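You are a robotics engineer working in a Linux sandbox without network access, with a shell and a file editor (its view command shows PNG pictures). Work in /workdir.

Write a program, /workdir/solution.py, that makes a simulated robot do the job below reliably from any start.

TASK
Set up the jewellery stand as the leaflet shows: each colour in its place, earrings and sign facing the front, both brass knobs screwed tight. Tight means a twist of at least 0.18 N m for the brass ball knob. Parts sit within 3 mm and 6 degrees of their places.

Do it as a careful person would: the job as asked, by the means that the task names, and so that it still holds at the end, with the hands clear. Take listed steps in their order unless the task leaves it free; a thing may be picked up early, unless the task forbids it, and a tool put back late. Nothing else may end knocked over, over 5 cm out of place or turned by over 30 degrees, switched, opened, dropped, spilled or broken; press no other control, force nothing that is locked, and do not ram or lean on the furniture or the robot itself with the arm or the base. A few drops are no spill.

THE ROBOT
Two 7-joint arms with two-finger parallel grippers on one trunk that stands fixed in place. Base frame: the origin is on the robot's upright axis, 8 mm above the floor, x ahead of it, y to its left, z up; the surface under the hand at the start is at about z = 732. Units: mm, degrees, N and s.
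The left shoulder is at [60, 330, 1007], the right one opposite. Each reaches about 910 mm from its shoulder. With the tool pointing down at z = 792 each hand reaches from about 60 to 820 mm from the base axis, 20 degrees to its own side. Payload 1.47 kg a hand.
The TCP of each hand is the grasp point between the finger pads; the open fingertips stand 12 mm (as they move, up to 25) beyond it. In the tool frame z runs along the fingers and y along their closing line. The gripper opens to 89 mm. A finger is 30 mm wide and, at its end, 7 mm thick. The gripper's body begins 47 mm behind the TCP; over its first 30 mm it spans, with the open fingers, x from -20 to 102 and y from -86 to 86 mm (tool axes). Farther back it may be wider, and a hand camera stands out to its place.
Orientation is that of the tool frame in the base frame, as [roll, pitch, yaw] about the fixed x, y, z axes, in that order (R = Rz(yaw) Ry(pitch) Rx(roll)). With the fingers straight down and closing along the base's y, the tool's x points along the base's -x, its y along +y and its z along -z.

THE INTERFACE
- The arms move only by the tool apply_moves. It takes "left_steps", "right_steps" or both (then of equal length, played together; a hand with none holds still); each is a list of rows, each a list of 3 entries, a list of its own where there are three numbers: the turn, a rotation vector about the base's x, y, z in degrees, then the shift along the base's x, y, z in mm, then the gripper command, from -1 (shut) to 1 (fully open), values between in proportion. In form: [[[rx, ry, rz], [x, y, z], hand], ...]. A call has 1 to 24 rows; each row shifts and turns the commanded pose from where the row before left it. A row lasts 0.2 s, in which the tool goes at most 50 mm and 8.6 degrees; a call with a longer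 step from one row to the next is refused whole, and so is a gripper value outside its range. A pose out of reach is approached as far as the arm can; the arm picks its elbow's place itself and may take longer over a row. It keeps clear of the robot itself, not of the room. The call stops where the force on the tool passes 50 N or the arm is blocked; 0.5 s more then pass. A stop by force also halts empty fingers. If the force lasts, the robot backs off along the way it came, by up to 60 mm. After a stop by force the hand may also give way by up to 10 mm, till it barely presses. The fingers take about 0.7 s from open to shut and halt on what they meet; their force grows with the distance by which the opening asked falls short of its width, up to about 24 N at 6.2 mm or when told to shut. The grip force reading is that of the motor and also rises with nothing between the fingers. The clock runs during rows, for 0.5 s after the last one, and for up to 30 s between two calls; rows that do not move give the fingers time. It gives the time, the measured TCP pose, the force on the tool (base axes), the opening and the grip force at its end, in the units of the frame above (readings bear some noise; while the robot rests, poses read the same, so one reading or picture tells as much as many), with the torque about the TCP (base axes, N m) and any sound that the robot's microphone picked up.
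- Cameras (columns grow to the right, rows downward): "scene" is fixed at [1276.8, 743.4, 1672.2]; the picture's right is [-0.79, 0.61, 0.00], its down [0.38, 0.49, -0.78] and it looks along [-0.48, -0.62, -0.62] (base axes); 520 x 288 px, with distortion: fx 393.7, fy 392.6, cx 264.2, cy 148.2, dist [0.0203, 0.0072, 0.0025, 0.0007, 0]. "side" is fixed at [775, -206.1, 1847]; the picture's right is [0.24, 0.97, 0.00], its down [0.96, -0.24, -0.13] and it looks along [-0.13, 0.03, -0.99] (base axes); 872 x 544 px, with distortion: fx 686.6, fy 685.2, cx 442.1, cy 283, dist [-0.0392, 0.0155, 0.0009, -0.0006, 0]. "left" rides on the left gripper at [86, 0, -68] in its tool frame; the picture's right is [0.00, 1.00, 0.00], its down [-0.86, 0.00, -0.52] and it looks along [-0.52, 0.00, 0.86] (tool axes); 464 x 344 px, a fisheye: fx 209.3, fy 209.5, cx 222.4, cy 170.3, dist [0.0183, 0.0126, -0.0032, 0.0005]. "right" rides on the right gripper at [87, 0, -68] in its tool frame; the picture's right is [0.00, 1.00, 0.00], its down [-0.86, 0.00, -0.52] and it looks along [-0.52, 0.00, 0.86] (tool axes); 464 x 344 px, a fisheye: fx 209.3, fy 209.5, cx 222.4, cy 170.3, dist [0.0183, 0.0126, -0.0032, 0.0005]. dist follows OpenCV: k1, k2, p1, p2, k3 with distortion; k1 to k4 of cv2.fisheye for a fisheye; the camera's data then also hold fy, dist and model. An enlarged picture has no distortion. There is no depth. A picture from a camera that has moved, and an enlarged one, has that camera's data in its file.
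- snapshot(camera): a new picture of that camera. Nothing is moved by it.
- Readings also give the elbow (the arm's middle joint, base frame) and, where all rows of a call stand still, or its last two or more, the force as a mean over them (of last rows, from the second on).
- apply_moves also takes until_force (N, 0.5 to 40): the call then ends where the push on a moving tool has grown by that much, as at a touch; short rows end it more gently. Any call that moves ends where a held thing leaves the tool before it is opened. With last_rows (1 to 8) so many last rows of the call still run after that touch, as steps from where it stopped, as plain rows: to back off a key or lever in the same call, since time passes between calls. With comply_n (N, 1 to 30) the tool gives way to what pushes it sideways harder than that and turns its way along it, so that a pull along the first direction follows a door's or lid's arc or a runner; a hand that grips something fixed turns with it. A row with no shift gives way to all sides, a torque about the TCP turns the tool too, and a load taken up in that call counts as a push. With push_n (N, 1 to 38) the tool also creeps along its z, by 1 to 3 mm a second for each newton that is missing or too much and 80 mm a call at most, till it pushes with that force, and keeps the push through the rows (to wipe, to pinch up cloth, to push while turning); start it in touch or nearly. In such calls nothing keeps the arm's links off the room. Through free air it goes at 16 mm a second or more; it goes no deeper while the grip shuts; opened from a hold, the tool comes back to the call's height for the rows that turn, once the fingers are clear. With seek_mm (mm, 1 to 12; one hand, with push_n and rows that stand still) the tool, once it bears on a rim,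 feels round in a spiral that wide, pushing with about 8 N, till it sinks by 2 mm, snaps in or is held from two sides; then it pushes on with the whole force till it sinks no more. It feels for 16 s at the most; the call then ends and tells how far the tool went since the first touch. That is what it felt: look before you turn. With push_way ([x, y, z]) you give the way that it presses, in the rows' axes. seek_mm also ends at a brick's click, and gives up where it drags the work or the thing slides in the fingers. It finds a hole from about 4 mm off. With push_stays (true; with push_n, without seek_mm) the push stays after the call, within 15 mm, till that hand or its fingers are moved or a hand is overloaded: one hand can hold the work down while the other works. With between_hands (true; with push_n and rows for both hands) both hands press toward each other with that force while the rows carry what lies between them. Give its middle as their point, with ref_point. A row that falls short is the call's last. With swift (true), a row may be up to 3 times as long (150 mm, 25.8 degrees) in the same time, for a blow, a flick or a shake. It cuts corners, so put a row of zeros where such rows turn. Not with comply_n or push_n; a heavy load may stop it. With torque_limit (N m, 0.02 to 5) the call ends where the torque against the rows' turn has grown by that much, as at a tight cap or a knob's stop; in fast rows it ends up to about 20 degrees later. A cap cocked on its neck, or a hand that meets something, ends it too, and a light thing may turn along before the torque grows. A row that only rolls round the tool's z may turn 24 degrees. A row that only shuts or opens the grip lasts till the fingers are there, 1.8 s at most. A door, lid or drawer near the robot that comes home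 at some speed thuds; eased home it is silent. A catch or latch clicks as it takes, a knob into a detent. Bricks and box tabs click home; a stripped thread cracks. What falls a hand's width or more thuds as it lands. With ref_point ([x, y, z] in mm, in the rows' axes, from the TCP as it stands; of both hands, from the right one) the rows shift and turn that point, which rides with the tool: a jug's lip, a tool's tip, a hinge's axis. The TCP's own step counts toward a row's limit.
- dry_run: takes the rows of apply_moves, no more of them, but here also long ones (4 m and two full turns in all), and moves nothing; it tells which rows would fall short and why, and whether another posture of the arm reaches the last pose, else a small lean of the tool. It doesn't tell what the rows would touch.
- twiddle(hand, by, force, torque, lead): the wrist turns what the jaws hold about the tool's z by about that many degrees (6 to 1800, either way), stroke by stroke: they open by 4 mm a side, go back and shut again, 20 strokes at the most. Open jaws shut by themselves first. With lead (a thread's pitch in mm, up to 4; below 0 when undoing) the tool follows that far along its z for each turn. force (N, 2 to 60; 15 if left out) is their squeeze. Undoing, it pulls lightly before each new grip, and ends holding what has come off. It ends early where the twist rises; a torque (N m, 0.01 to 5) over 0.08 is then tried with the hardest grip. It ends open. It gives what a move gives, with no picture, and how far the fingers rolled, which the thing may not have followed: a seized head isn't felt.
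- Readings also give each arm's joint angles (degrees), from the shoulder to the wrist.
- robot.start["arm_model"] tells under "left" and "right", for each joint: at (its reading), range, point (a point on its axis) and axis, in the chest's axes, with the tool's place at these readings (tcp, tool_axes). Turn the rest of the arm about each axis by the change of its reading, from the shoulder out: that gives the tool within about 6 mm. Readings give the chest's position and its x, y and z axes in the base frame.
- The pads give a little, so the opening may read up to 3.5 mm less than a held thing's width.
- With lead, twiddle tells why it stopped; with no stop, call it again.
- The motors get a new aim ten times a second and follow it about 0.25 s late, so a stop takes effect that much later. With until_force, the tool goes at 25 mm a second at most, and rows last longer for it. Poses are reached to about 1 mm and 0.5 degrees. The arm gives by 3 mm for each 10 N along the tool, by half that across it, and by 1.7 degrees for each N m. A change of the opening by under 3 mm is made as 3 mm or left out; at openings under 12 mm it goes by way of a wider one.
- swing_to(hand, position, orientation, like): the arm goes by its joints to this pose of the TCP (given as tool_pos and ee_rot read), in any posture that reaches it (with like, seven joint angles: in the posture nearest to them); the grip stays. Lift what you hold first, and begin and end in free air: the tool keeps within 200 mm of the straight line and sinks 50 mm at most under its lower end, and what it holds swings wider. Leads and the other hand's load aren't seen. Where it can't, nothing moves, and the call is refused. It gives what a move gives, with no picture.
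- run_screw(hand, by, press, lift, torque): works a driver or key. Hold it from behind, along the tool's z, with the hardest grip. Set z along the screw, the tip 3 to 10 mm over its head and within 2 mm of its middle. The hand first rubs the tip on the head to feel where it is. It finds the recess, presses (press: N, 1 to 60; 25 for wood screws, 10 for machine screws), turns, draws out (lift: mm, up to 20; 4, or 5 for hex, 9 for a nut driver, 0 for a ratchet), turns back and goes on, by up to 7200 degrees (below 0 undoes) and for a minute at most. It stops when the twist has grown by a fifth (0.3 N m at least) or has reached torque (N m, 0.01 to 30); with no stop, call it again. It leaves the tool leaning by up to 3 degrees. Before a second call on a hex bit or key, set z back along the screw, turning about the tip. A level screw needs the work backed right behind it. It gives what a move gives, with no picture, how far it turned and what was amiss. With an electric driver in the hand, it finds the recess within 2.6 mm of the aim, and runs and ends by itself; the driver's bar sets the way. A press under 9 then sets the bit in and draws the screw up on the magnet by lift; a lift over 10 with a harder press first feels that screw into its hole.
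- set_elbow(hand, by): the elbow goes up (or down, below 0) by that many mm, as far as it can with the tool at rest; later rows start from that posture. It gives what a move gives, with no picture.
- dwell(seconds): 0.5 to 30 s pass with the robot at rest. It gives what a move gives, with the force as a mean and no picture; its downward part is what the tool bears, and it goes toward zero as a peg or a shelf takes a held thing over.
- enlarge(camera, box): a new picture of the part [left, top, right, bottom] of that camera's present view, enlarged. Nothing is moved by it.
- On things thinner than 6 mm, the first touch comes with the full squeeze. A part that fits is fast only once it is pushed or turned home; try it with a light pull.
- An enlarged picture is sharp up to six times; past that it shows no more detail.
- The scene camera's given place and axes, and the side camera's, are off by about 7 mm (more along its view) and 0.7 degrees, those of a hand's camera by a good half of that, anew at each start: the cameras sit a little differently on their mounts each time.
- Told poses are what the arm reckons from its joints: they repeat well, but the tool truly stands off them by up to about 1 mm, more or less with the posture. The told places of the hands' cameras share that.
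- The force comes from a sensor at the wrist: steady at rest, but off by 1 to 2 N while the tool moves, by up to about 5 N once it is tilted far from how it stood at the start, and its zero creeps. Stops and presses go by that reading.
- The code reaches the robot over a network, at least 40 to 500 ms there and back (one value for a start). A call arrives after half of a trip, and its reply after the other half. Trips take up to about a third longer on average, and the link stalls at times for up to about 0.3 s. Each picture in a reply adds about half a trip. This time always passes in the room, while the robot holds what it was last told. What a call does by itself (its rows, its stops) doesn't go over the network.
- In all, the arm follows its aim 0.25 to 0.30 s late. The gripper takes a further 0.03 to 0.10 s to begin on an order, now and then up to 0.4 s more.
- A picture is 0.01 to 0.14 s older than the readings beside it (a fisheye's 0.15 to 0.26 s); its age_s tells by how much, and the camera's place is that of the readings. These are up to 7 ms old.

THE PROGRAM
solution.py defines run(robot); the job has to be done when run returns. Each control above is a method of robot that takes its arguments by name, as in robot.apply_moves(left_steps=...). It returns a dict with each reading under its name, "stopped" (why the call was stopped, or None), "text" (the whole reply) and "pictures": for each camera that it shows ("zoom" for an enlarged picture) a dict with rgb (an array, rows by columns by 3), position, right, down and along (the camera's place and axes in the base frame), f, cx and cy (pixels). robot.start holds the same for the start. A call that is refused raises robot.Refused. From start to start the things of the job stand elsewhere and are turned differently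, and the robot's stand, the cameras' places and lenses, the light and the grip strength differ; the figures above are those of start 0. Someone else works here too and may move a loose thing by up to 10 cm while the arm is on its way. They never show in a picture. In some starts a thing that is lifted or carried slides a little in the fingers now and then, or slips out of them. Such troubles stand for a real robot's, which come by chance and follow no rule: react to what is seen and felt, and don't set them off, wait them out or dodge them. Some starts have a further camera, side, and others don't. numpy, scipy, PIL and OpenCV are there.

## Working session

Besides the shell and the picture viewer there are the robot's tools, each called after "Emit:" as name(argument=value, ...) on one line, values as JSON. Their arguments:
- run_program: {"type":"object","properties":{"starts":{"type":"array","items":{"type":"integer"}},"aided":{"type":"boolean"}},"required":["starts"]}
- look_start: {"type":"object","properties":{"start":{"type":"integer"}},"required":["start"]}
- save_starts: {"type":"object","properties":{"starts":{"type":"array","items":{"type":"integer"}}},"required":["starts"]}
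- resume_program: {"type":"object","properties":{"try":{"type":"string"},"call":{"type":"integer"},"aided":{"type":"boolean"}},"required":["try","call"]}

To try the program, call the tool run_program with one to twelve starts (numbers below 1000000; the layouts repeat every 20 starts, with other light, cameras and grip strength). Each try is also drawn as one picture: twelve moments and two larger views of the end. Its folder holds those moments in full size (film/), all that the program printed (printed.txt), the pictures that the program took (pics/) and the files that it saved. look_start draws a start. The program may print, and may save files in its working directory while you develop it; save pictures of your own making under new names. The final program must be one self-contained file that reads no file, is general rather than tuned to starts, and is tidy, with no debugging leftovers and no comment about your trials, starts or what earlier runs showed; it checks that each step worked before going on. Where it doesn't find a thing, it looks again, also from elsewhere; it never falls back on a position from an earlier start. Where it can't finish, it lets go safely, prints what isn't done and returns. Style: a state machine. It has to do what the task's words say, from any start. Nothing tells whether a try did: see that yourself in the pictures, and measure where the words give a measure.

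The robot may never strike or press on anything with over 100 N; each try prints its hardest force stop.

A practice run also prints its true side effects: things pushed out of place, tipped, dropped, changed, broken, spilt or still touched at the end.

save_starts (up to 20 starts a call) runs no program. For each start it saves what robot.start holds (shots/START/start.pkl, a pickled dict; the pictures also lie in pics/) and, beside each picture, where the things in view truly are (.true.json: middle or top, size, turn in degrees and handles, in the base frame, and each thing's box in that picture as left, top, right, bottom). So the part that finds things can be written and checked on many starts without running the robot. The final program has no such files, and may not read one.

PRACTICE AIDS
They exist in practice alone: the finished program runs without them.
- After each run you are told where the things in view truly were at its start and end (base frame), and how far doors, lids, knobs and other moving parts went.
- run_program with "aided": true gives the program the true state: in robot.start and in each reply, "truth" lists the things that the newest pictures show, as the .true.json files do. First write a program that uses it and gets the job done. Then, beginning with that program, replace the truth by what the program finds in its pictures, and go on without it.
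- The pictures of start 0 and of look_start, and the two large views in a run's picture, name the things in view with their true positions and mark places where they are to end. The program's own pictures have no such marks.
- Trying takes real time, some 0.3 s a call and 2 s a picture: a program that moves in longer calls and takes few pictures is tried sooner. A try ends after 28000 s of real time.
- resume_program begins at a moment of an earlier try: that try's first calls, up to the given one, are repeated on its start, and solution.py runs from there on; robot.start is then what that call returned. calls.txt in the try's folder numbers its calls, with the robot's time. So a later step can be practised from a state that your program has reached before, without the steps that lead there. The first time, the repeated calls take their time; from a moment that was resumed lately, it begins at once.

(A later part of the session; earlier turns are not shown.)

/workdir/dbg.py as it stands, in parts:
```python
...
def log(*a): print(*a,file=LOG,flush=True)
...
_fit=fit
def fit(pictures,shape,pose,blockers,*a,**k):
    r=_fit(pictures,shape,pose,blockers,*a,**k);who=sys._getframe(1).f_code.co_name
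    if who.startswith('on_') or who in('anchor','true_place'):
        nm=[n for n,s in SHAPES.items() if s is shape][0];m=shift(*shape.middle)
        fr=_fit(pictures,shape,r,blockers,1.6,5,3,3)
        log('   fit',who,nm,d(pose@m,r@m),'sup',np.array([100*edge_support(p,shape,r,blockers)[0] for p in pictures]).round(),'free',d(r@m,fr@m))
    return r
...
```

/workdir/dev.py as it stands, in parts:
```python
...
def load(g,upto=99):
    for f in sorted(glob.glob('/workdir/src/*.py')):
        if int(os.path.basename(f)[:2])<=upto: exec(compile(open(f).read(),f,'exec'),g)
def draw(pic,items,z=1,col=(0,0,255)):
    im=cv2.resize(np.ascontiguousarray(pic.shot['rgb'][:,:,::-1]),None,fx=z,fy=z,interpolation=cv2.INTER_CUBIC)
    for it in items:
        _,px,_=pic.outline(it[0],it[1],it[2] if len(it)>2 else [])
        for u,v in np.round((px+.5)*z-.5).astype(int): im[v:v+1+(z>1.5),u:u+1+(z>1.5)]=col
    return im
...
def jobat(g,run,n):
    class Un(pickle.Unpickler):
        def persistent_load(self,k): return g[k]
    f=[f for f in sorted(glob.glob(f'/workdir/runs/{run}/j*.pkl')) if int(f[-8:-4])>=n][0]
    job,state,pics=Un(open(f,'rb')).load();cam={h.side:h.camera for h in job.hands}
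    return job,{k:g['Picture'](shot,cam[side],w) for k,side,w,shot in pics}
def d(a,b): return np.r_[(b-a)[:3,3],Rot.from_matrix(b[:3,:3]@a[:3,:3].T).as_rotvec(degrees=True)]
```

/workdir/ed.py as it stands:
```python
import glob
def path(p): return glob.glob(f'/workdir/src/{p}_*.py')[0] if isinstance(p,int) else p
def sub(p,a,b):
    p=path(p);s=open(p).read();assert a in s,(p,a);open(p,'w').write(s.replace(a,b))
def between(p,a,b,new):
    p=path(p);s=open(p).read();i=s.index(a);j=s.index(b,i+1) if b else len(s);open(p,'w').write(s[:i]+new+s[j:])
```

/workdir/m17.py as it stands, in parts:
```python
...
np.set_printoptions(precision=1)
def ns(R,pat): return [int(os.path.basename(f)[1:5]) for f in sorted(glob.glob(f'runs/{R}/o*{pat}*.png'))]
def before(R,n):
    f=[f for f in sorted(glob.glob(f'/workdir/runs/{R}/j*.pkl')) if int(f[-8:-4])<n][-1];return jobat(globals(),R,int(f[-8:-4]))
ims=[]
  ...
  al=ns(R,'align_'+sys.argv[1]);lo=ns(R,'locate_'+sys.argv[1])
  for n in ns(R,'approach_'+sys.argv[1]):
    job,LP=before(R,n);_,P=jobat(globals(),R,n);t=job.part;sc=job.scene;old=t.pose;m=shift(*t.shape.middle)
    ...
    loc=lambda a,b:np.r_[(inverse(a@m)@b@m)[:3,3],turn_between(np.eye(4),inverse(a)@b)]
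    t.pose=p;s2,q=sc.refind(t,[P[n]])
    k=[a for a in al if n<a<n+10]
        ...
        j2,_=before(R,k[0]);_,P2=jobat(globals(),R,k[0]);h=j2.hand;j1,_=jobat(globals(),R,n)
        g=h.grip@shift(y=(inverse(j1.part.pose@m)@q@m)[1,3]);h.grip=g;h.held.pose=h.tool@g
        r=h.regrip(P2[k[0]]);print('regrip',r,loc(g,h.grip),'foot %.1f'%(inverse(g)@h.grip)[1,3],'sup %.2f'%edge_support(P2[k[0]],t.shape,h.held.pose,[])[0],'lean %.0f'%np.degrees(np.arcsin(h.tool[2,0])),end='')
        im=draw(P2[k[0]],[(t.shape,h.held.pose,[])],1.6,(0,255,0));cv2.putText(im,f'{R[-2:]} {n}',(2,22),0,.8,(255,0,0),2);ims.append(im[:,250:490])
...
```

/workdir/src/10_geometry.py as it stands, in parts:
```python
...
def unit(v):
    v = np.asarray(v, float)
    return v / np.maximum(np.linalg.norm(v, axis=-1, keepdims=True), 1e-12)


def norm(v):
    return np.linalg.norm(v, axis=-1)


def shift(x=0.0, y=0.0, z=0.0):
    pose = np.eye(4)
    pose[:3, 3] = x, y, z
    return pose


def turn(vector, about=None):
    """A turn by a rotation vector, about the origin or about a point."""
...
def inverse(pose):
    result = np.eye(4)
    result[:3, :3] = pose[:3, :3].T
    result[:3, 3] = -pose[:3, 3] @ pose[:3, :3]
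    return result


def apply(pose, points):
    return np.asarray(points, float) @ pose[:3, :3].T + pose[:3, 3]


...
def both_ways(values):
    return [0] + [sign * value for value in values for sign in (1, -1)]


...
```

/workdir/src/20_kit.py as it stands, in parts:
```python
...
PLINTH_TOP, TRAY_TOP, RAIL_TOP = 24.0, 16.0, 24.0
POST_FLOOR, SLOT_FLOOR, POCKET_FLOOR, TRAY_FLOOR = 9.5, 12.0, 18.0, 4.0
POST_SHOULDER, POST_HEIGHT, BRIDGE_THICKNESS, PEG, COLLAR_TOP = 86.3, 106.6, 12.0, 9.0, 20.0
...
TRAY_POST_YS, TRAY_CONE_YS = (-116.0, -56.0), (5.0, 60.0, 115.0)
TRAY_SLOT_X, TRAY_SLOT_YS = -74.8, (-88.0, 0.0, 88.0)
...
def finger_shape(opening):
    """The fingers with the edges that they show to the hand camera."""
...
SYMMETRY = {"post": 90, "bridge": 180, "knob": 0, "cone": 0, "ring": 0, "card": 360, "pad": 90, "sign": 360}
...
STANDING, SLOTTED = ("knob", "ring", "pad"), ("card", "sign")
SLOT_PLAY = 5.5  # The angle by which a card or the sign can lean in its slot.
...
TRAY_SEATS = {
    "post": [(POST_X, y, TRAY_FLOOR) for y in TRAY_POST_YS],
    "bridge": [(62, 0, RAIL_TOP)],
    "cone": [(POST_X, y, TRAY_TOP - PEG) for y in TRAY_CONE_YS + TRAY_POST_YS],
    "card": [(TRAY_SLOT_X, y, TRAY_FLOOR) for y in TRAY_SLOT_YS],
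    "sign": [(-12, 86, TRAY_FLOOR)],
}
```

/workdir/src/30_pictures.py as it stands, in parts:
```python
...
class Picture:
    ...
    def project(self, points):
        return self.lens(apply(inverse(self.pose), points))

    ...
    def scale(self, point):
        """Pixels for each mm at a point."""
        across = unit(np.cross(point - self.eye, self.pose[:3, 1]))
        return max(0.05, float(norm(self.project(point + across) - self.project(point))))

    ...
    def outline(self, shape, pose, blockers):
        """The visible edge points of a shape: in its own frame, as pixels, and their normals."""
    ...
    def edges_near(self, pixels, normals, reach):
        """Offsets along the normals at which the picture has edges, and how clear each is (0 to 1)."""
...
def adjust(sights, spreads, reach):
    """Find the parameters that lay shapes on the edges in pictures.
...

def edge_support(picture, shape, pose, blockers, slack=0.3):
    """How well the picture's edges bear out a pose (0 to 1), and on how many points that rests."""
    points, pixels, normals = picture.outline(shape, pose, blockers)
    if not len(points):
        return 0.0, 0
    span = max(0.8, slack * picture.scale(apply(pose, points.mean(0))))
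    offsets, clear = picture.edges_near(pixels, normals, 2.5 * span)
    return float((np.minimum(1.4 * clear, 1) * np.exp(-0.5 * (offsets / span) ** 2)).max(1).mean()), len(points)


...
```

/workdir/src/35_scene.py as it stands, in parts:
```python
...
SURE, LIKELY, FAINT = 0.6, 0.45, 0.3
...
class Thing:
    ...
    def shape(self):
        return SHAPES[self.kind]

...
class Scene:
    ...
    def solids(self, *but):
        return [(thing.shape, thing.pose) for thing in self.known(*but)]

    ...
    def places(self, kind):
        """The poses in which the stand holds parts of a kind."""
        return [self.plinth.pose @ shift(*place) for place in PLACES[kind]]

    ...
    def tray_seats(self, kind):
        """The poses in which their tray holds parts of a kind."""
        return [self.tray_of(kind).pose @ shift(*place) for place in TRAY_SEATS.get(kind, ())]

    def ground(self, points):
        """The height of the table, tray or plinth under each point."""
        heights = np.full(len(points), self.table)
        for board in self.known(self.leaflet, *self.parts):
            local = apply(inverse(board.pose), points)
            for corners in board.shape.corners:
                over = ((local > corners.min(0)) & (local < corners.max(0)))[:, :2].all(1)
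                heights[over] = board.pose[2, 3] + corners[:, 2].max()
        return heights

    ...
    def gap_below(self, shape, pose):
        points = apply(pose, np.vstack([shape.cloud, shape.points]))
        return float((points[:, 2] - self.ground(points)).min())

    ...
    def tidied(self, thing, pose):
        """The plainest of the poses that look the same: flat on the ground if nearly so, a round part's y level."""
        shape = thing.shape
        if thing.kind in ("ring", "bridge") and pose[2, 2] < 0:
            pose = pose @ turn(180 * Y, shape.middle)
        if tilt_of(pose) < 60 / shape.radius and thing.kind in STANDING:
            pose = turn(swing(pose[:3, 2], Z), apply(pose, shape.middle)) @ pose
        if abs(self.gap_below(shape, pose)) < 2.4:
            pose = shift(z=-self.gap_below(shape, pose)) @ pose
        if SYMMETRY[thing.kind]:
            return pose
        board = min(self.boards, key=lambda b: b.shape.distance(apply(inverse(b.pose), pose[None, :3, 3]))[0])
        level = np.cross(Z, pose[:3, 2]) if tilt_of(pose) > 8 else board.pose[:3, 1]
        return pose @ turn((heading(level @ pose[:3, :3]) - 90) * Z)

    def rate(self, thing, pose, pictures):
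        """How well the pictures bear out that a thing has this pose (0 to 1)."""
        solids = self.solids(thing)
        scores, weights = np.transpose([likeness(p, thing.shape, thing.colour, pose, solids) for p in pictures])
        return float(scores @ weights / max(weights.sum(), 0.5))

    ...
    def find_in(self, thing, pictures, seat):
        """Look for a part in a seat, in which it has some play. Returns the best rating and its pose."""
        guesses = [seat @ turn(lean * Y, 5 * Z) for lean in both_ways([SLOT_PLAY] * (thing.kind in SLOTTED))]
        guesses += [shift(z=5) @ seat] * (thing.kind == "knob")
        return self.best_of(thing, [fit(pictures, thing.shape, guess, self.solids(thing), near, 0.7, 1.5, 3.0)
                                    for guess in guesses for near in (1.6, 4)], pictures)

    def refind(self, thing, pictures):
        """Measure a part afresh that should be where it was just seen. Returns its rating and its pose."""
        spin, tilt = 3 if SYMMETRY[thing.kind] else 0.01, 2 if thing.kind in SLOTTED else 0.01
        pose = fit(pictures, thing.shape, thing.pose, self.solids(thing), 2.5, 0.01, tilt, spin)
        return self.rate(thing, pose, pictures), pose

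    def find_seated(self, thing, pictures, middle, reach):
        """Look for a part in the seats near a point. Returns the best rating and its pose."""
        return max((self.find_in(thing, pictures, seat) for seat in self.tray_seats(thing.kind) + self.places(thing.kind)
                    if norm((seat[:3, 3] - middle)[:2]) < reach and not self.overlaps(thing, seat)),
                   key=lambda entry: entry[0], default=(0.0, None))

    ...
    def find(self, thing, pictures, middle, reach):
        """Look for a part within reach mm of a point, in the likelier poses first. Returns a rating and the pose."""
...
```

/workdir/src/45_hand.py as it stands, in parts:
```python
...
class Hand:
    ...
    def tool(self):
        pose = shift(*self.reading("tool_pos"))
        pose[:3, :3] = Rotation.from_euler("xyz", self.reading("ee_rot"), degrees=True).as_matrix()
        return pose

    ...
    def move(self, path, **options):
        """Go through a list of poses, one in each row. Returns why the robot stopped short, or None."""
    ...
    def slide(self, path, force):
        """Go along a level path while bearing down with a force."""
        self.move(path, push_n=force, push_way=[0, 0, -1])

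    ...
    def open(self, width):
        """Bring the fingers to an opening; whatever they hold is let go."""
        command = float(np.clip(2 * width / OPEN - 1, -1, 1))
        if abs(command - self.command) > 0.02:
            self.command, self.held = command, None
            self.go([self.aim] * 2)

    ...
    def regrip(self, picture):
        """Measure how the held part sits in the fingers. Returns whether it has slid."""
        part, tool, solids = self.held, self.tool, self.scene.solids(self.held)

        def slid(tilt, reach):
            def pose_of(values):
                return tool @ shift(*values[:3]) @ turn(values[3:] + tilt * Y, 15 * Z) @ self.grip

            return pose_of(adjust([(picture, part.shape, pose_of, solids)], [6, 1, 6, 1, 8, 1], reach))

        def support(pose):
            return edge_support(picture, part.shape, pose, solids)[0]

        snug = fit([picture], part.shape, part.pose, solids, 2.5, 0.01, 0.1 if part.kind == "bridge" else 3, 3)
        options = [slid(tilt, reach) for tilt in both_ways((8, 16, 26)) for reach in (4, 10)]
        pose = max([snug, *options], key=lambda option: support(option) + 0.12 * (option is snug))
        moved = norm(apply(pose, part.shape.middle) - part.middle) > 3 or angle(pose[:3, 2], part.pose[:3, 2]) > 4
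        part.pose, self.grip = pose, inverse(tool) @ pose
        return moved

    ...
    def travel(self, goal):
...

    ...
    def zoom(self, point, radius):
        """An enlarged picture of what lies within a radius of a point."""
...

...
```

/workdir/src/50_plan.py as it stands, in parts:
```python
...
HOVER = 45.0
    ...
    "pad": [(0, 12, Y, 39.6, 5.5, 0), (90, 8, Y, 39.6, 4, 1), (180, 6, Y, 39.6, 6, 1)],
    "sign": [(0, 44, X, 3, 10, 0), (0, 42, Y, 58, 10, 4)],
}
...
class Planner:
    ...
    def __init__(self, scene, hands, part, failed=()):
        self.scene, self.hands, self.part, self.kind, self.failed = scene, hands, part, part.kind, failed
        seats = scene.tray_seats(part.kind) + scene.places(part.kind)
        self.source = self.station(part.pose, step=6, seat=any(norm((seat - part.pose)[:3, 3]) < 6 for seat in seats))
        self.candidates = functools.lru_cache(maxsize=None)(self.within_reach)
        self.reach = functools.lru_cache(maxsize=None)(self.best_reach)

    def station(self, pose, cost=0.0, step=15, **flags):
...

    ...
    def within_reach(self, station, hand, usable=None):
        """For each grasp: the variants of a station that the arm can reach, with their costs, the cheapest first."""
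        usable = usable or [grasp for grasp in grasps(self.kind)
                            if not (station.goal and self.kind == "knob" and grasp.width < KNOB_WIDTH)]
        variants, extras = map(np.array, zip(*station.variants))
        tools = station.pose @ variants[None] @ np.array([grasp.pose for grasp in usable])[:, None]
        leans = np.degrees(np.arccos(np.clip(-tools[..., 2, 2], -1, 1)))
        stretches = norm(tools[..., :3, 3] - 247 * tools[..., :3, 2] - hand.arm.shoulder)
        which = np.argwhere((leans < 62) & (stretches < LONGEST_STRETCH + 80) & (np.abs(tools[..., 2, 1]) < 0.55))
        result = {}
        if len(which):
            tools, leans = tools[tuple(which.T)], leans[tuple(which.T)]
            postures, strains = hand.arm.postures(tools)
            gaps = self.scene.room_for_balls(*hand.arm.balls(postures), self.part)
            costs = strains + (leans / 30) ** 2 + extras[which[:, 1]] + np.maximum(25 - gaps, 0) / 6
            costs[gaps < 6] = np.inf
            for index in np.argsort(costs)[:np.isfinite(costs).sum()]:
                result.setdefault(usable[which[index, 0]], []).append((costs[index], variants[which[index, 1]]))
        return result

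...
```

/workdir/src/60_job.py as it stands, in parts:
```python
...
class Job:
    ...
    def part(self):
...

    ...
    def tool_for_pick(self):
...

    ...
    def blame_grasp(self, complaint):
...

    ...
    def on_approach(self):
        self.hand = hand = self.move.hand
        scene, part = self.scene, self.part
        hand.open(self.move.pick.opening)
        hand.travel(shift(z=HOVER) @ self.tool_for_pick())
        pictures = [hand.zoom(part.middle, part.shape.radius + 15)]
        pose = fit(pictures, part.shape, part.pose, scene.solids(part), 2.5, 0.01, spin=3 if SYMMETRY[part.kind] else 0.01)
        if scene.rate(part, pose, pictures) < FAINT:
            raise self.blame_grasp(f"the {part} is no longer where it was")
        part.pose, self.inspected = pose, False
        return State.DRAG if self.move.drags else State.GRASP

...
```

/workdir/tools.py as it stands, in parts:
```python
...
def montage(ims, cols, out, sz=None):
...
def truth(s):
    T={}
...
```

View /workdir/v/a.png

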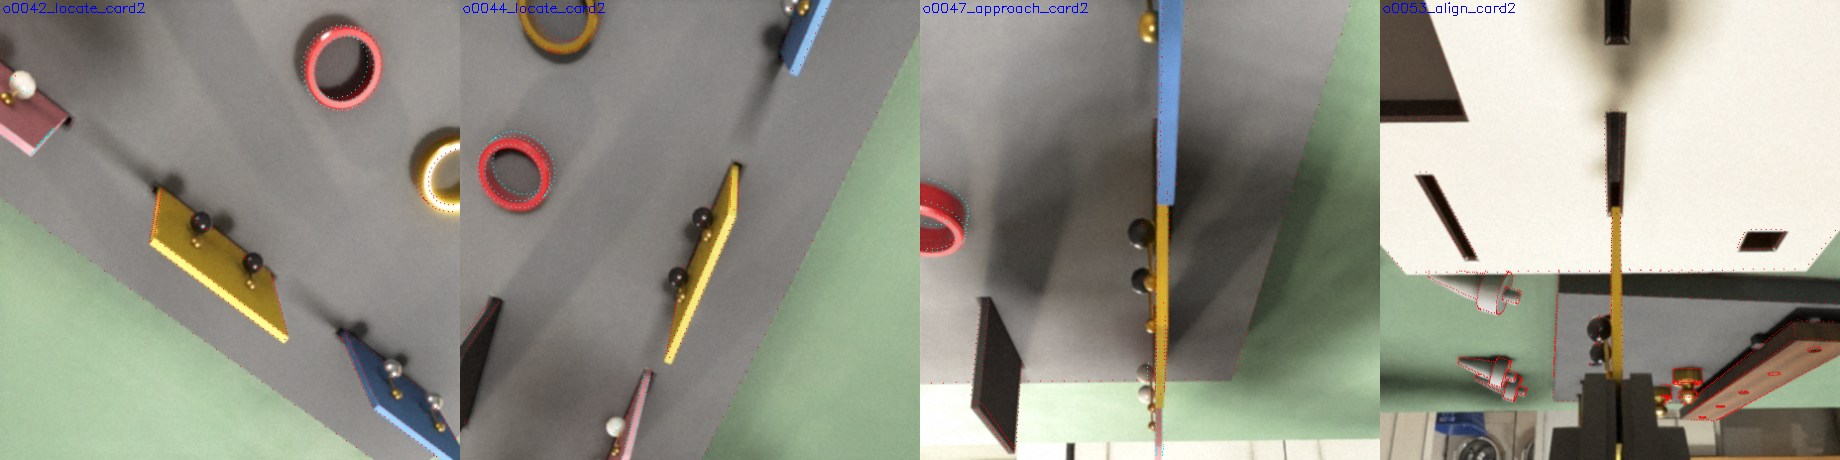

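```bash
cd /workdir && export OMP_NUM_THREADS=1 OPENBLAS_NUM_THREADS=1 && python3 - <<'E'
import glob,re,collections,numpy as np
D=collections.defaultdict(list)
for f in glob.glob('runs/02[3-6]*/log.txt'):
    L=open(f).read().split('\n');t=None
    for l in L:
        if 'survey_' in l and 'SETBACK' not in l: t=float(l.split()[2])
        m=re.match(r'\d+ locate_([a-z]+)\w .*?\[(.*?)\] tilt (\d+)',l)
        if m and t and int(m[3])<8: D[m[1]].append(float(m[2].split()[2])-t)
        m=re.match(r'\d+ seat_([a-z]+)\w RELEASE \[(.*?)\]',l)
        if m: D['seat '+m[1]].append([float(v) for v in m[2].split()[:3]])
for k,v in D.items(): print(k,len(v),np.percentile(v,[10,25,50,75,90],axis=0).T.round(1).tolist())
E
```

```text
post 20 [56.9, 57.0, 57.4, 57.9, 63.4]
seat post 15 [[-0.6, -0.3, -0.1, 0.1, 0.3], [-0.6, -0.4, -0.1, 0.3, 0.4], [-1.1, -0.6, 0.4, 0.5, 0.6]]
bridge 12 [22.2, 28.0, 30.1, 30.3, 30.5]
seat bridge 6 [[0.4, 0.5, 0.8, 0.9, 0.9], [-0.3, 0.0, 0.4, 0.7, 0.8], [-4.0, 0.2, 0.6, 0.6, 0.7]]
knob 18 [14.6, 30.5, 30.6, 30.8, 59.6]
card 53 [35.9, 37.0, 42.7, 44.2, 45.4]
seat card 40 [[0.3, 0.5, 0.8, 1.0, 1.2], [-0.5, -0.3, 0.0, 0.5, 0.8], [-2.3, -1.8, -0.8, -0.1, 1.4]]
pad 30 [11.0, 27.0, 27.0, 27.0, 29.8]
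seat pad 16 [[-1.2, -0.8, -0.3, 0.3, 0.6], [-0.5, -0.3, -0.1, 0.1, 0.3], [-0.5, 0.0, 1.0, 1.2, 1.4]]
sign 7 [30.6, 31.1, 32.0, 36.1, 37.1]
seat sign 7 [[0.1, 0.3, 0.5, 0.9, 1.1], [-0.4, -0.1, 0.3, 0.6, 1.3], [-3.7, -2.0, -1.1, -0.8, 1.0]]
seat ring 13 [[-0.4, 0.0, 0.1, 0.4, 0.7], [-0.6, -0.5, -0.3, 0.1, 0.2], [-34.0, -33.8, -0.1, 0.4, 0.8]]
ring 12 [19.8, 19.8, 19.8, 22.6, 27.8]
seat knob 6 [[0.5, 0.6, 1.0, 1.1, 1.1], [-0.2, 0.0, 0.3, 0.5, 0.6], [4.6, 4.9, 5.6, 5.7, 5.9]]
cone 20 [26.3, 27.2, 27.5, 28.2, 34.2]
seat cone 9 [[-0.1, 0.3, 0.5, 0.8, 1.1], [-0.2, -0.2, 0.3, 0.5, 0.5], [-0.5, -0.2, 0.3, 0.5, 0.6]]
```

```bash
cd /workdir && export OMP_NUM_THREADS=1 OPENBLAS_NUM_THREADS=1 && python3 - <<'E'
from ed import *
between(30,"def edge_support(","def fit(",'''def edge_matches(picture, shape, pose, blockers, slack=0.3):
    """How well the picture bears out each visible edge point of a shape (0 to 1), and the edge's normal there."""
    points, pixels, normals = picture.outline(shape, pose, blockers)
    if not len(points):
        return np.zeros(0), normals
    span = max(0.8, slack * picture.scale(apply(pose, points.mean(0))))
    offsets, clear = picture.edges_near(pixels, normals, 2.5 * span)
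    return (np.minimum(1.4 * clear, 1) * np.exp(-0.5 * (offsets / span) ** 2)).max(1), normals


def edge_support(picture, shape, pose, blockers, slack=0.3):
    """How well the picture's edges bear out a pose (0 to 1), and on how many points that rests."""
    matches = edge_matches(picture, shape, pose, blockers, slack)[0]
    return float(matches.sum() / max(len(matches), 1)), len(matches)


''')
between(35,"    def refind(","    def find_seated(self",'''    def refind(self, thing, picture):
        """Rate a part where it was just seen, and correct its pose, though not along the line of sight."""
        spin, tilt = 3 if SYMMETRY[thing.kind] else 0.01, 0.3 if thing.kind in SLOTTED else 0.01
        pose = fit([picture], thing.shape, thing.pose, self.solids(thing), 2.5, 0.01, tilt, spin)
        sight = unit(picture.eye - thing.middle)
        along = (apply(pose, thing.shape.middle) - thing.middle) @ sight
        return self.rate(thing, pose, [picture]), shift(*-along * sight[:2]) @ pose

''')
sub(35,'''        guesses = [seat @ turn(lean * Y, 5 * Z) for lean in both_ways([SLOT_PLAY] * (thing.kind in SLOTTED))]
        guesses += [shift(z=5) @ seat] * (thing.kind == "knob")
''','''        guesses = [seat] + [shift(z=5) @ seat] * (thing.kind == "knob")
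        guesses += [seat @ turn(side * SLOT_PLAY * Y, 5 * Z) for side in (1, -1) if thing.kind in SLOTTED]
''')
sub(35,'''        if abs(self.gap_below(shape, pose)) < 2.4:
            pose = shift(z=-self.gap_below(shape, pose)) @ pose
''','''        seat = self.seat_of(thing.kind, pose)
        height = self.gap_below(shape, pose) if seat is None else (pose - seat)[2, 3]
        if abs(height) < 2.4:
            pose = shift(z=-height) @ pose
''')
sub(35,'''    def ground(self, points):''','''    def seat_of(self, kind, pose):
        """The seat in which a part with this pose sits, or None."""
        return next((seat for seat in self.tray_seats(kind) + self.places(kind) if norm((seat - pose)[:3, 3]) < 6), None)

    def ground(self, points):''')
sub(50,'''        seats = scene.tray_seats(part.kind) + scene.places(part.kind)
        self.source = self.station(part.pose, step=6, seat=any(norm((seat - part.pose)[:3, 3]) < 6 for seat in seats))
''','''        self.source = self.station(part.pose, step=6, seat=scene.seat_of(part.kind, part.pose) is not None)
''')
sub(50,'"sign": [(0, 44, X, 3, 10, 0), (0, 42, Y, 58, 10, 4)]','"sign": [(0, 42, Y, 58, 12, 0), (0, 44, X, 3, 10, 12)]')
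sub(50,'''            costs[gaps < 6] = np.inf
''','''            costs += 4 * (self.kind in SLOTTED) * np.maximum(-tools[:, 2, 0], 0)  # A low camera sees them poorly.
            costs[gaps < 6] = np.inf
''')
between(45,"        def slid(tilt, reach):","        moved = norm(",'''        def fitted(tilt, reach, spreads):
            def pose_of(values):
                return tool @ shift(*values[:3]) @ turn(values[3:] + tilt * Y, 15 * Z) @ self.grip

            return pose_of(adjust([(picture, part.shape, pose_of, solids)], spreads, reach))

        def evidence(pose):
            """Only edges that run across the picture show a slide."""
            matches, normals = edge_matches(picture, part.shape, pose, solids)
            return (matches - (0.3 if pose is snug else 0.5)) @ normals[:, 1] ** 2

        snug = fitted(0, 2.5, [0.3, 0.3, 0.3, 1, 0.15, 1])
        slid = [fitted(tilt, reach, [6, 1, 6, 1, 8, 1]) for tilt in both_ways((8, 16, 26)) for reach in (4, 10)]
        pose = max([snug, *slid], key=evidence)
''')
between(60,"        scene, part = self.scene, self.part\n        hand.open(self.move.pick.opening)","        part.pose, self.inspected",'''        part = self.part
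        hand.open(self.move.pick.opening)
        hand.travel(shift(z=HOVER) @ self.tool_for_pick())
        score, pose = self.scene.refind(part, hand.zoom(part.middle, part.shape.radius + 15))
        if score < FAINT:
            raise self.blame_grasp(f"the {part} is no longer where it was")
''')
sub('m17.py',"sc.refind(t,[P[n]])","sc.refind(t,P[n])")
sub('m17.py',"g=h.grip@shift(y=(inverse(j1.part.pose@m)@q@m)[1,3])","g=h.grip@shift(0,*(inverse(j1.part.pose@m)@q@m)[1:3,3])")
E
python3 m17.py card 026_start42 026_start51 026_start47 026_start56| sed 's/app/\t/' | awk '{$3="";print}' | cut -c1-170
```

```text
42 48  0.88 [ 0.2 -0.1] 0.83 [ 0.1 -1. -0. -0.1 -0.5 0. ] regrip False [-0.5 -0.3 0.6 -0.1 0. 0.3] foot -0.4 sup 0.80 lean -31
42 69  0.91 [ 0.1 -0.1] 0.77 [ 0.5 -0.3 0. -0.1 -0. 0.2] regrip False [ 0.1 -0.2 0.1 0.2 -0.1 0.3] foot -0.1 sup 0.80 lean 25
42 97  0.85 [-0. 0.] 0.81 [ 0.3 -1.2 0. -0.3 -0.1 0. ] regrip False [-0.1 -0. 0.1 0.3 -0.1 0.2] foot 0.1 sup 0.83 lean 25
42 133  0.80 [ 0.3 -0.1] 0.80 [ 0.2 0.3 -0. 0.3 -0.1 -0.1] regrip False [-0. -0.2 0.1 0. -0.2 -0.4] foot -0.1 sup 0.78 lean 7
42 154  0.76 [ 0.2 -0.1] 0.81 [ 0.2 0.4 -0. 0.8 -0.2 -0.1] regrip False [ 0.2 0.4 -0.2 0. -0. -0.2] foot 0.5 sup 0.79 lean 7
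42 176  0.89 [0.2 0. ] 0.85 [ 0.3 -1. 0. -0.1 -0.6 0.1] regrip False [-0.1 0.1 0.1 0. -0.2 -0.1] foot 0.1 sup 0.73 lean -31
42 283  0.90 [ 0.2 -0.2] 0.86 [ 0.3 0.1 0. 0.2 -0.3 0. ] regrip False [ 0.5 -0.3 0.2 0.1 0.1 0.4] foot -0.3 sup 0.80 lean 31
51 47  0.76 [-0. 0.4] 0.78 [ 0.5 1.4 0. -0. 0.2 -0.2] regrip True [-0.2 -0.8 3.1 0.9 0.5 -0. ] foot -0.3 sup 0.80 lean -37
51 129  0.71 [0.3 0.2] 0.81 [ 0.7 0.3 0.1 -0. 0.2 -0.1] regrip False [ 0.5 -0.1 -0. 0.1 -0.7 0.1] foot -0.1 sup 0.82 lean 37
51 253  0.77 [-0.3 1.1] 0.79 [-1. -0.8 -0.1 0.2 0. -0. ] regrip False [-0.7 -0.9 1. 3.3 0.2 1. ] foot 0.8 sup 0.81 lean -19
51 291  0.70 [ 0.4 -0.8] 0.81 [ 1. -0.1 0.1 -0.1 0.1 -0.1] regrip True [ 0.3 2.2 4.8 1.1 -0.4 -0.2] foot 2.8 sup 0.84 lean 13
51 315  0.75 [0.6 3.7] 0.81 [-0.2 -1. 0. -0.4 -0.2 -0.2]
51 327  0.58 [-3.5 -0.5] 0.75 [-0.2 -0.2 0. -0.1 -0. -0.2] regrip False [-0.1 0.9 -1.6 -1.8 -0. -0.1] foot -0.0 sup 0.92 lean 7
51 348  0.70 [0.1 0.4] 0.80 [-0.3 -1.2 -0. -0.3 0.6 -0.1] regrip False [ 0.1 -0.4 0.3 -0.3 0.1 -0.5] foot -0.5 sup 0.86 lean 0
51 372  0.66 [0.1 0.6] 0.77 [-0.3 -1. -0. -0.8 0.5 0. ]
51 384  0.65 [0.1 0.4] 0.80 [-0.7 -0.9 -0.1 -0.6 0.6 -0.2] regrip False [-0.4 -0.5 -0.2 -0.1 0.3 -0.3] foot -0.6 sup 0.91 lean 0
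51 420  0.48 [0.2 0.8] 0.73 [-0.3 0.4 -0.1 0.1 0.9 -0.7] regrip True [-0. 0. 2.5 5.4 0.3 -0.3] foot 3.1 sup 0.91 lean -31
51 676  0.76 [-0. -0.] 0.80 [-0.4 -0.3 -0. -0.3 0.1 -0.3] regrip False [ 0. 0.9 -2. -1.7 -0.3 0.4] foot -0.1 sup 0.89 lean -0
51 744  0.77 [0. 0.3] 0.78 [-0.7 -0.5 0.1 -0.7 0.1 -0.3] regrip False [-0.2 -0.3 -0.1 -0.1 0.2 -0.3] foot -0.4 sup 0.91 lean 0
51 765  0.67 [-0.2 0.5] 0.78 [-0.5 -1.1 -0. 0.1 0.7 0. ] regrip True [-0.6 0.3 -4.6 -0.5 0.2 -0.2] foot 0.1 sup 0.90 lean -0
51 795  0.54 [-2.4 -1.2] 0.78 [-0.5 -0.9 0.1 -0.7 0.6 -0.3] regrip False [-0. 0.4 -1.5 -1.3 -0.3 -0.1] foot -0.3 sup 0.91 lean 7
47 47  0.86 [-0.4 -0.8] 0.90 [-0.2 -0.2 -0. 0.2 0.1 0.1] regrip False [-0.1 0.1 -0. 0. 0.1 0.3] foot 0.1 sup 0.81 lean -25
47 73  0.92 [-0. -0.2] 0.82 [ 0.3 0.6 -0. 0.4 -0.2 0.2]
47 86  0.73 [ 0.1 -0.5] 0.81 [ 0.2 0.3 -0. 0.1 -0.2 -0.6] regrip False [ 0.3 0.3 -0.3 -0.1 0. -0.2] foot 0.3 sup 0.86 lean 0
47 110  0.75 [-0. 0.1] 0.86 [-0. 0.6 -0. -0.2 0.2 0.2] regrip False [-0.1 0.2 0.3 -0.2 0.1 0.1] foot 0.1 sup 0.73 lean 7
47 131  0.88 [0.1 0.1] 0.87 [ 0.8 0.5 0. 0.4 -0.2 -0.4] regrip False [ 0.1 -0.4 0.1 -0. 0.1 -0.6] foot -0.3 sup 0.85 lean 13
47 152  0.82 [-0.1 0.3] 0.87 [0.1 0.7 0. 0.6 0.2 0.4] regrip False [-0.3 -0.1 0.1 -0.1 -0.2 -0.1] foot -0.1 sup 0.84 lean -0
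47 188  0.88 [-0. -0.2] 0.83 [ 0. -0.1 -0. -0. -0. -0.2] regrip False [-0. -0.2 -0.2 0. -0.1 0. ] foot -0.2 sup 0.87 lean -0
56 47  0.49 [-1. 5.3] 0.49 [ 0.1 -1.4 0. -0. -0.1 0.5] regrip False [-0.6 0.5 0.5 0.4 -0.2 -0.2] foot 0.7 sup 0.83 lean -13
56 72  0.94 [-0. 0.1] 0.76 [ 0.6 0.7 -0.1 0.3 0.1 0.2] regrip False [ 0.1 0. 0.2 0.1 -0.1 0.1] foot 0.1 sup 0.91 lean 0
56 93  0.75 [-0.1 0. ] 0.76 [ 0.2 0.4 0. 0.1 0.1 -0.2] regrip False [ 0.2 0.2 0.1 0.3 -0.3 -0.1] foot 0.4 sup 0.87 lean 13
56 114  0.72 [-0. 0.] 0.87 [ 0.2 1.5 0. -0.2 0.1 0.1] regrip False [ 0. 0.2 0. 0.1 -0.1 -0.6] foot 0.2 sup 0.91 lean -0
56 153  0.74 [-0. 0.1] 0.79 [ 0.4 -0.5 -0. -0. -0.1 -0.6] regrip False [ 0.1 0.3 -0.3 0.4 0.2 -0.3] foot 0.6 sup 0.85 lean 0
56 175  0.79 [0.2 0. ] 0.90 [-0.4 1.1 -0. 0.1 0.1 0.3] regrip False [ 0.3 -0. -0.1 0.1 -0.1 -0.3] foot 0.0 sup 0.91 lean -7
```

```bash
cd /workdir && export OMP_NUM_THREADS=1 OPENBLAS_NUM_THREADS=1 && cat > m18.py <<'E'
from dev import *
load(globals())
R='026_start51';ims=[]
job,LP=jobat(globals(),R,44);t=job.part;sc=job.scene
_,P=jobat(globals(),R,47)
s,p=sc.find(t,list(LP.values()),t.middle,25);t.pose=sc.tidied(t,p);print(t.middle,sc.table,d(sc.seat_of('card',t.pose),t.pose))
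for pic in [*LP.values(),P[47]]: ims.append(draw(pic,[(t.shape,t.pose,[])],2,(0,255,0))[250:850,250:700])
j2,_=jobat(globals(),R,52);_,P2=jobat(globals(),R,53);j1,_=jobat(globals(),R,47);h=j2.hand
g=h.grip@shift(0,*(inverse(j1.part.pose)@t.pose)[1:3,3])
ims.append(draw(P2[53],[(t.shape,h.tool@g,[]),(finger_shape(h.opening),h.tool,None)],2,(0,255,0))[320:920,250:700])
montage(ims,4,'v/a.png')
E
python3 m18.py
```

```text
[691.14 203.97 779.17] 743.2371985674182 [ 0.16 -0.31  0.   -0.09  1.08  0.15]
```

View /workdir/v/a.png

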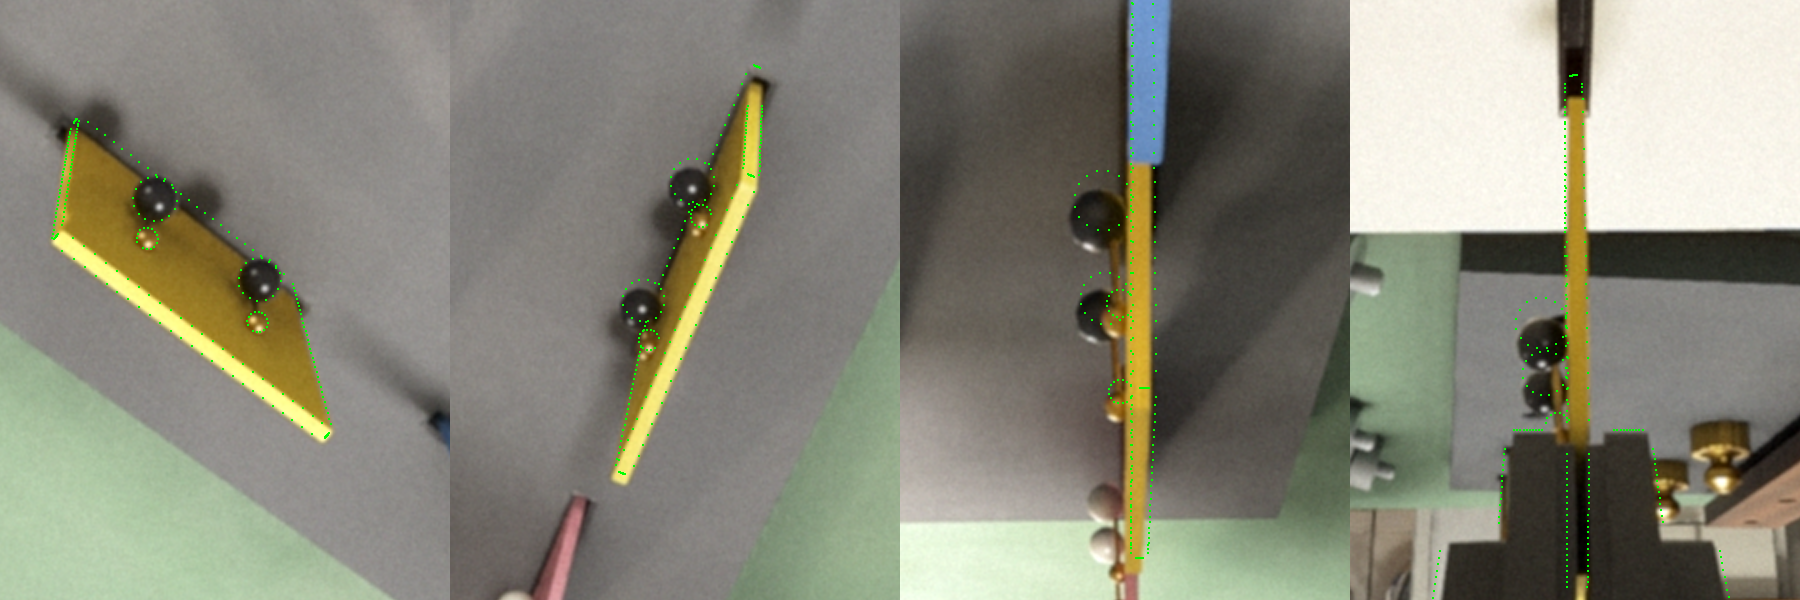

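```bash
cd /workdir && ls shots | tr '\n' ' '; sed -n 1,60p tools.py | grep -n "def " ; python3 - <<'E'
import json,glob
for s in (51,42,47,56,11,111):
    T={}
    for f in glob.glob(f'shots/{s}/pics/*.true.json'):
        J=json.load(open(f));J=J if isinstance(J,list) else J.get('things',J)
        for t in J: T[t['name']]=t
    print(s,[(k,v.get('middle') or v.get('top')) for k,v in T.items() if 'tray' in k or 'plinth' in k or 'card' in k])
E
```

```text
0 1 10 100 101 102 103 104 105 106 107 108 109 11 110 111 112 113 114 115 116 117 118 119 12 13 134 14 15 154 16 17 174 18 19 194 2 214 234 254 274 3 4 5 6 7 8 9 2:def montage(ims, cols, out, sz=None):
12:def truth(s):
20:def loadpic(f):
24:def pproj(p,X):
27:def pray(p,uv):
30:def pback(p,uv,z):
32:def tri(obs):
51 []
42 []
47 []
56 []
11 [('cream display plinth', None), ('pink earring card', None), ('blue earring card', None), ('yellow earring card', None)]
111 [('cream display plinth', None), ('pink earring card', None), ('blue earring card', None), ('yellow earring card', None)]
```

Emit:
save_starts(starts=[51])

```text
shots/51: start.pkl, pics/000_scene.true.json, pics/000_right.true.json, pics/000_left.true.json, pics/000_side.true.json
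```

```bash
cd /workdir && sed -n 12,19p tools.py; python3 - <<'E'
from tools import *
for s in (51,11):
    T=truth(s)
    for k,v in T.items():
        if any(w in k for w in('card','plinth','purple','red')): print(s,{a:b for a,b in v.items() if a!='box'})
E
```

```text
def truth(s):
    T={}
    for f in sorted(glob.glob(f'shots/{s}/pics/*.true.json')):
        for t in json.load(open(f))['things']:
            T[(t['name'],tuple(t['centre']))]=t
    return [T[k] for k in sorted(T)]
from scipy.spatial.transform import Rotation as Rot
from scipy.optimize import least_squaresTraceback (most recent call last):
  File "<stdin>", line 4, in <module>
AttributeError: 'list' object has no attribute 'items'
```

```bash
cd /workdir && python3 - <<'E'
from tools import *
for s in (51,11):
    for v in truth(s):
        if any(w in v['name'] for w in('card','plinth','purple','red')): print(s,{a:b for a,b in v.items() if a!='box'})
E
grep -h "fit anchor plinth" runs/026_start51/log.txt | cut -c1-120 | head -30
```

```text
51 {'name': 'blue earring card', 'centre': [669.0, 120.0, 781.0], 'size': [50.0, 9.0, 64.0], 'yaw': 75.0, 'tilt': 1, 'foot_top_z': [749.0, 813.0]}
51 {'name': 'cream display plinth', 'centre': [641.0, -117.0, 756.0], 'size': [300.0, 190.0, 24.0], 'yaw': -106.0, 'tilt': 0, 'foot_top_z': [744.0, 768.0]}
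51 {'name': 'pink earring card', 'centre': [714.0, 290.0, 781.0], 'size': [50.0, 9.0, 64.0], 'yaw': 75.0, 'tilt': 1, 'foot_top_z': [749.0, 813.0]}
51 {'name': 'purple brooch pad', 'centre': [846.0, 252.0, 772.0], 'size': [40.0, 40.0, 23.0], 'yaw': 75.0, 'tilt': 0, 'foot_top_z': [760.0, 783.0]}
51 {'name': 'wide red ring', 'centre': [754.0, 193.0, 764.0], 'size': [23.0, 22.0, 8.0], 'yaw': 75.0, 'tilt': 0, 'foot_top_z': [760.0, 769.0]}
51 {'name': 'yellow earring card', 'centre': [692.0, 205.0, 781.0], 'size': [50.0, 9.0, 64.0], 'yaw': 75.0, 'tilt': 1, 'foot_top_z': [749.0, 813.0]}
11 {'name': 'blue earring card', 'centre': [669.0, 120.0, 772.0], 'size': [50.0, 9.0, 64.0], 'yaw': 75.0, 'tilt': 1, 'foot_top_z': [740.0, 805.0]}
11 {'name': 'cream display plinth', 'centre': [641.0, -117.0, 747.0], 'size': [300.0, 190.0, 24.0], 'yaw': -106.0, 'tilt': 0, 'foot_top_z': [735.0, 759.0]}
11 {'name': 'pink earring card', 'centre': [714.0, 290.0, 772.0], 'size': [50.0, 9.0, 64.0], 'yaw': 75.0, 'tilt': 1, 'foot_top_z': [740.0, 805.0]}
11 {'name': 'purple brooch pad', 'centre': [846.0, 252.0, 763.0], 'size': [40.0, 40.0, 23.0], 'yaw': 75.0, 'tilt': 0, 'foot_top_z': [751.0, 774.0]}
11 {'name': 'wide red ring', 'centre': [754.0, 193.0, 756.0], 'size': [23.0, 22.0, 8.0], 'yaw': 75.0, 'tilt': 0, 'foot_top_z': [751.0, 760.0]}
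11 {'name': 'yellow earring card', 'centre': [692.0, 205.0, 772.0], 'size': [50.0, 9.0, 64.0], 'yaw': 75.0, 'tilt': 1, 'foot_top_z': [740.0, 805.0]}
   fit anchor plinth [ 0.4 -0.4  1.1 -0.   0.  -0. ] sup [89. 86.] free [ 0.  -0.1 -0.2 -0.1  0.1 -0. ]
   fit anchor plinth [ 0.1  0.3 -0.1 -0.   0.   0. ] sup [86. 85.] free [ 0.  -0.1 -0.3 -0.1  0.1 -0. ]
   fit anchor plinth [ 0.  -0.2  0.  -0.   0.  -0. ] sup [91. 82.] free [-0.  -0.1 -0.3 -0.1  0.   0. ]
   fit anchor plinth [-0.1  0.8  0.1 -0.  -0.  -0.1] sup [95. 75.] free [-0.   0.  -0.1 -0.1 -0.   0. ]
   fit anchor plinth [-0.4 -0.1 -0.3 -0.  -0.  -0. ] sup [90. 73.] free [-0.   0.  -0.1 -0.1 -0.   0. ]
   fit anchor plinth [ 0.2  0.1 -0.  -0.   0.   0. ] sup [91. 73.] free [-0.   0.  -0.1 -0.   0.   0. ]
   fit anchor plinth [ 0.1  0.  -0.1 -0.  -0.  -0. ] sup [91. 77.] free [-0.   0.  -0.1 -0.1 -0.1  0. ]
   fit anchor plinth [-0.3  0.   0.  -0.   0.   0.1] sup [88. 79.] free [-0.  -0.  -0.1 -0.1  0.1  0. ]
   fit anchor plinth [-0.1  0.1 -0.5 -0.   0.   0.1] sup [87. 88.] free [ 0.   0.  -0.1 -0.   0.1  0. ]
   fit anchor plinth [ 0.1  0.1  0.6 -0.   0.  -0.1] sup [91. 84.] free [ 0.1 -0.   0.3 -0.2  0.1  0. ]
   fit anchor plinth [-0.2 -0.4 -0.4 -0.   0.   0.1] sup [85. 77.] free [ 0.1  0.  -0.2  0.1  0.3 -0. ]
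   fit anchor plinth [ 0.2  0.2 -0.  -0.   0.   0. ] sup [88. 78.] free [ 0.  -0.  -0.  -0.   0.1  0. ]
   fit anchor plinth [-0.2  0.2 -0.2 -0.   0.   0.1] sup [89. 77.] free [ 0.   0.  -0.1  0.   0.1  0. ]
   fit anchor plinth [-0.1 -0.1  0.6 -0.   0.   0. ] sup [91. 78.] free [-0.   0.  -0.2 -0.1  0.1  0. ]
   fit anchor plinth [ 0.2 -0.2  0.  -0.   0.  -0.1] sup [80. 89.] free [-0.  -0.  -0.1 -0.1  0.1  0. ]
   fit anchor plinth [ 0.2 -0.5 -0.4  0.  -0.   0. ] sup [78. 89.] free [-0.  -0.  -0.   0.  -0.1  0. ]
   fit anchor plinth [-0.   0.9 -0.2 -0.   0.  -0.1] sup [73. 84.] free [ 0.   0.   0.2 -0.2  0.1  0. ]
   fit anchor plinth [-0.3 -0.7  0.4 -0.  -0.   0.1] sup [77. 81.] free [-0.   0.  -0.2 -0.2 -0.3  0. ]
   fit anchor plinth [-0.2 -0.2 -0.7 -0.   0.   0.1] sup [84. 86.] free [ 0.1  0.1 -0.3 -0.2  0.  -0. ]
   fit anchor plinth [-0.4 -0.  -0.  -0.  -0.   0.1] sup [82. 73.] free [ 0.1  0.1 -0.3 -0.2 -0.  -0. ]
   fit anchor plinth [ 0.4  0.2  0.1 -0.  -0.  -0.1] sup [86. 79.] free [ 0.1  0.2 -0.3 -0.2  0.  -0. ]
   fit anchor plinth [ 0.2  0.5  0.3 -0.   0.   0. ] sup [83. 75.] free [ 0.  -0.1 -0.6 -0.3  0.  -0. ]
   fit anchor plinth [-0.  -0.2 -0.1 -0.   0.  -0. ] sup [80. 81.] free [ 0.1 -0.1 -0.5 -0.3  0.1 -0. ]
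   fit anchor plinth [-0.1  0.1  0.  -0.   0.   0. ] sup [83. 75.] free [ 0.1 -0.2 -0.7 -0.3  0.2 -0.1]
   fit anchor plinth [ 0.   0.2  0.2 -0.   0.   0.1] sup [80. 69.] free [ 0.1 -0.2 -0.6 -0.3  0.  -0.1]
   fit anchor plinth [ 0.  -0.1 -0.3 -0.   0.  -0.1] sup [82. 79.] free [ 0.1 -0.1 -0.6 -0.3  0.1 -0.1]
   fit anchor plinth [-0.1 -0.1 -0.2 -0.   0.  -0. ] sup [78. 82.] free [ 0.1 -0.1 -0.6 -0.3  0.2 -0. ]
   fit anchor plinth [-0.1  0.2 -0.3  0.  -0.   0.1] sup [81. 87.] free [ 0.   0.   0.1  0.1 -0.1  0. ]
   fit anchor plinth [ 0.6  0.9 -0.4  0.  -0.   0. ] sup [59. 84.] free [-0.   0.1  0.3  0.4  0.1  0. ]
   fit anchor plinth [-0.9 -0.5 -3.9 -0.   0.   0.1] sup [70. 62.] free [ 0.  -0.  -0.  -0.   0.2  0. ]
```

```bash
cd /workdir && export OMP_NUM_THREADS=1 OPENBLAS_NUM_THREADS=1 && python3 - <<'E'
from ed import *
sub(20,'"card": [(TRAY_SLOT_X, y, TRAY_FLOOR)','"card": [(TRAY_SLOT_X, y, TRAY_SLOT_FLOOR)')
sub(20,'"sign": [(-12, 86, TRAY_FLOOR)]','"sign": [(-12, 86, TRAY_SLOT_FLOOR)]')
sub(20,'y, TRAY_FLOOR) for y in TRAY_POST_YS','y, TRAY_POST_FLOOR) for y in TRAY_POST_YS')
sub(20,'POST_FLOOR, SLOT_FLOOR, POCKET_FLOOR, TRAY_FLOOR = 9.5, 12.0, 18.0, 4.0','POST_FLOOR, SLOT_FLOOR, POCKET_FLOOR, TRAY_POST_FLOOR, TRAY_SLOT_FLOOR = 9.5, 12.0, 18.0, 4.0, 5.0')
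E
cat > m19.py <<'E'
from dev import *
load(globals())
np.set_printoptions(precision=1)
def ns(R,pat): return [int(os.path.basename(f)[1:5]) for f in sorted(glob.glob(f'runs/{R}/o*{pat}*.png'))]
def before(R,n):
    f=[f for f in sorted(glob.glob(f'/workdir/runs/{R}/j*.pkl')) if int(f[-8:-4])<n][-1];return jobat(globals(),R,int(f[-8:-4]))
ims=[];N=0
for kind in sys.argv[1].split(','):
 for R in sys.argv[2:]:
  al=ns(R,'align_'+kind)
  for n in ns(R,'approach_'+kind):
    k=[a for a in al if n<a<n+10]
    if k:
        j2,_=before(R,k[0]);j3,P2=jobat(globals(),R,k[0]);h=j2.hand;t=h.held;m=shift(*t.shape.middle);g=h.grip;N+=1
        r=h.regrip(P2[k[0]]);e=d(g@m,h.grip@m);o=d(g@m,j3.hand.grip@m)
        if r or np.abs(e-o).max()>1:
            print(kind,R[-2:],k[0],r,e,'old',o,'sup %.2f'%edge_support(P2[k[0]],t.shape,h.held.pose,[])[0],'lean %.0f'%np.degrees(np.arcsin(h.tool[2,0])))
            im=draw(P2[k[0]],[(t.shape,h.held.pose,[])],1.6,(0,255,0));c=(P2[k[0]].project(t.middle)*1.6).astype(int).clip(150,590);im=im[c[1]-150:c[1]+150,c[0]-150:c[0]+150].copy();cv2.putText(im,f'{R[-2:]} {k[0]}',(2,22),0,.8,(255,0,0),2);ims.append(im)
print(N);montage(ims[:18],6,'v/a.png')
E
python3 m19.py post,bridge,knob,cone,ring,pad,sign 025_start50 025_start45 026_start42 026_start47 026_start56
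```

```text
Traceback (most recent call last):
  File "/workdir/m19.py", line 15, in <module>
    r=h.regrip(P2[k[0]]);e=d(g@m,h.grip@m);o=d(g@m,j3.hand.grip@m)
  File "/workdir/src/45_hand.py", line 148, in regrip
    part, tool, solids = self.held, self.tool, self.scene.solids(self.held)
                                    ^^^^^^^^^
  File "/workdir/src/45_hand.py", line 55, in tool
    pose = shift(*self.reading("tool_pos"))
                  ~~~~~~~~~~~~^^^^^^^^^^^^
  File "/workdir/src/45_hand.py", line 51, in reading
    return np.array(self.link.readings[f"{self.side}_{name}"], float)
                    ~~~~~~~~~~~~~~~~~~^^^^^^^^^^^^^^^^^^^^^^^
TypeError: 'NoneType' object is not subscriptable
```

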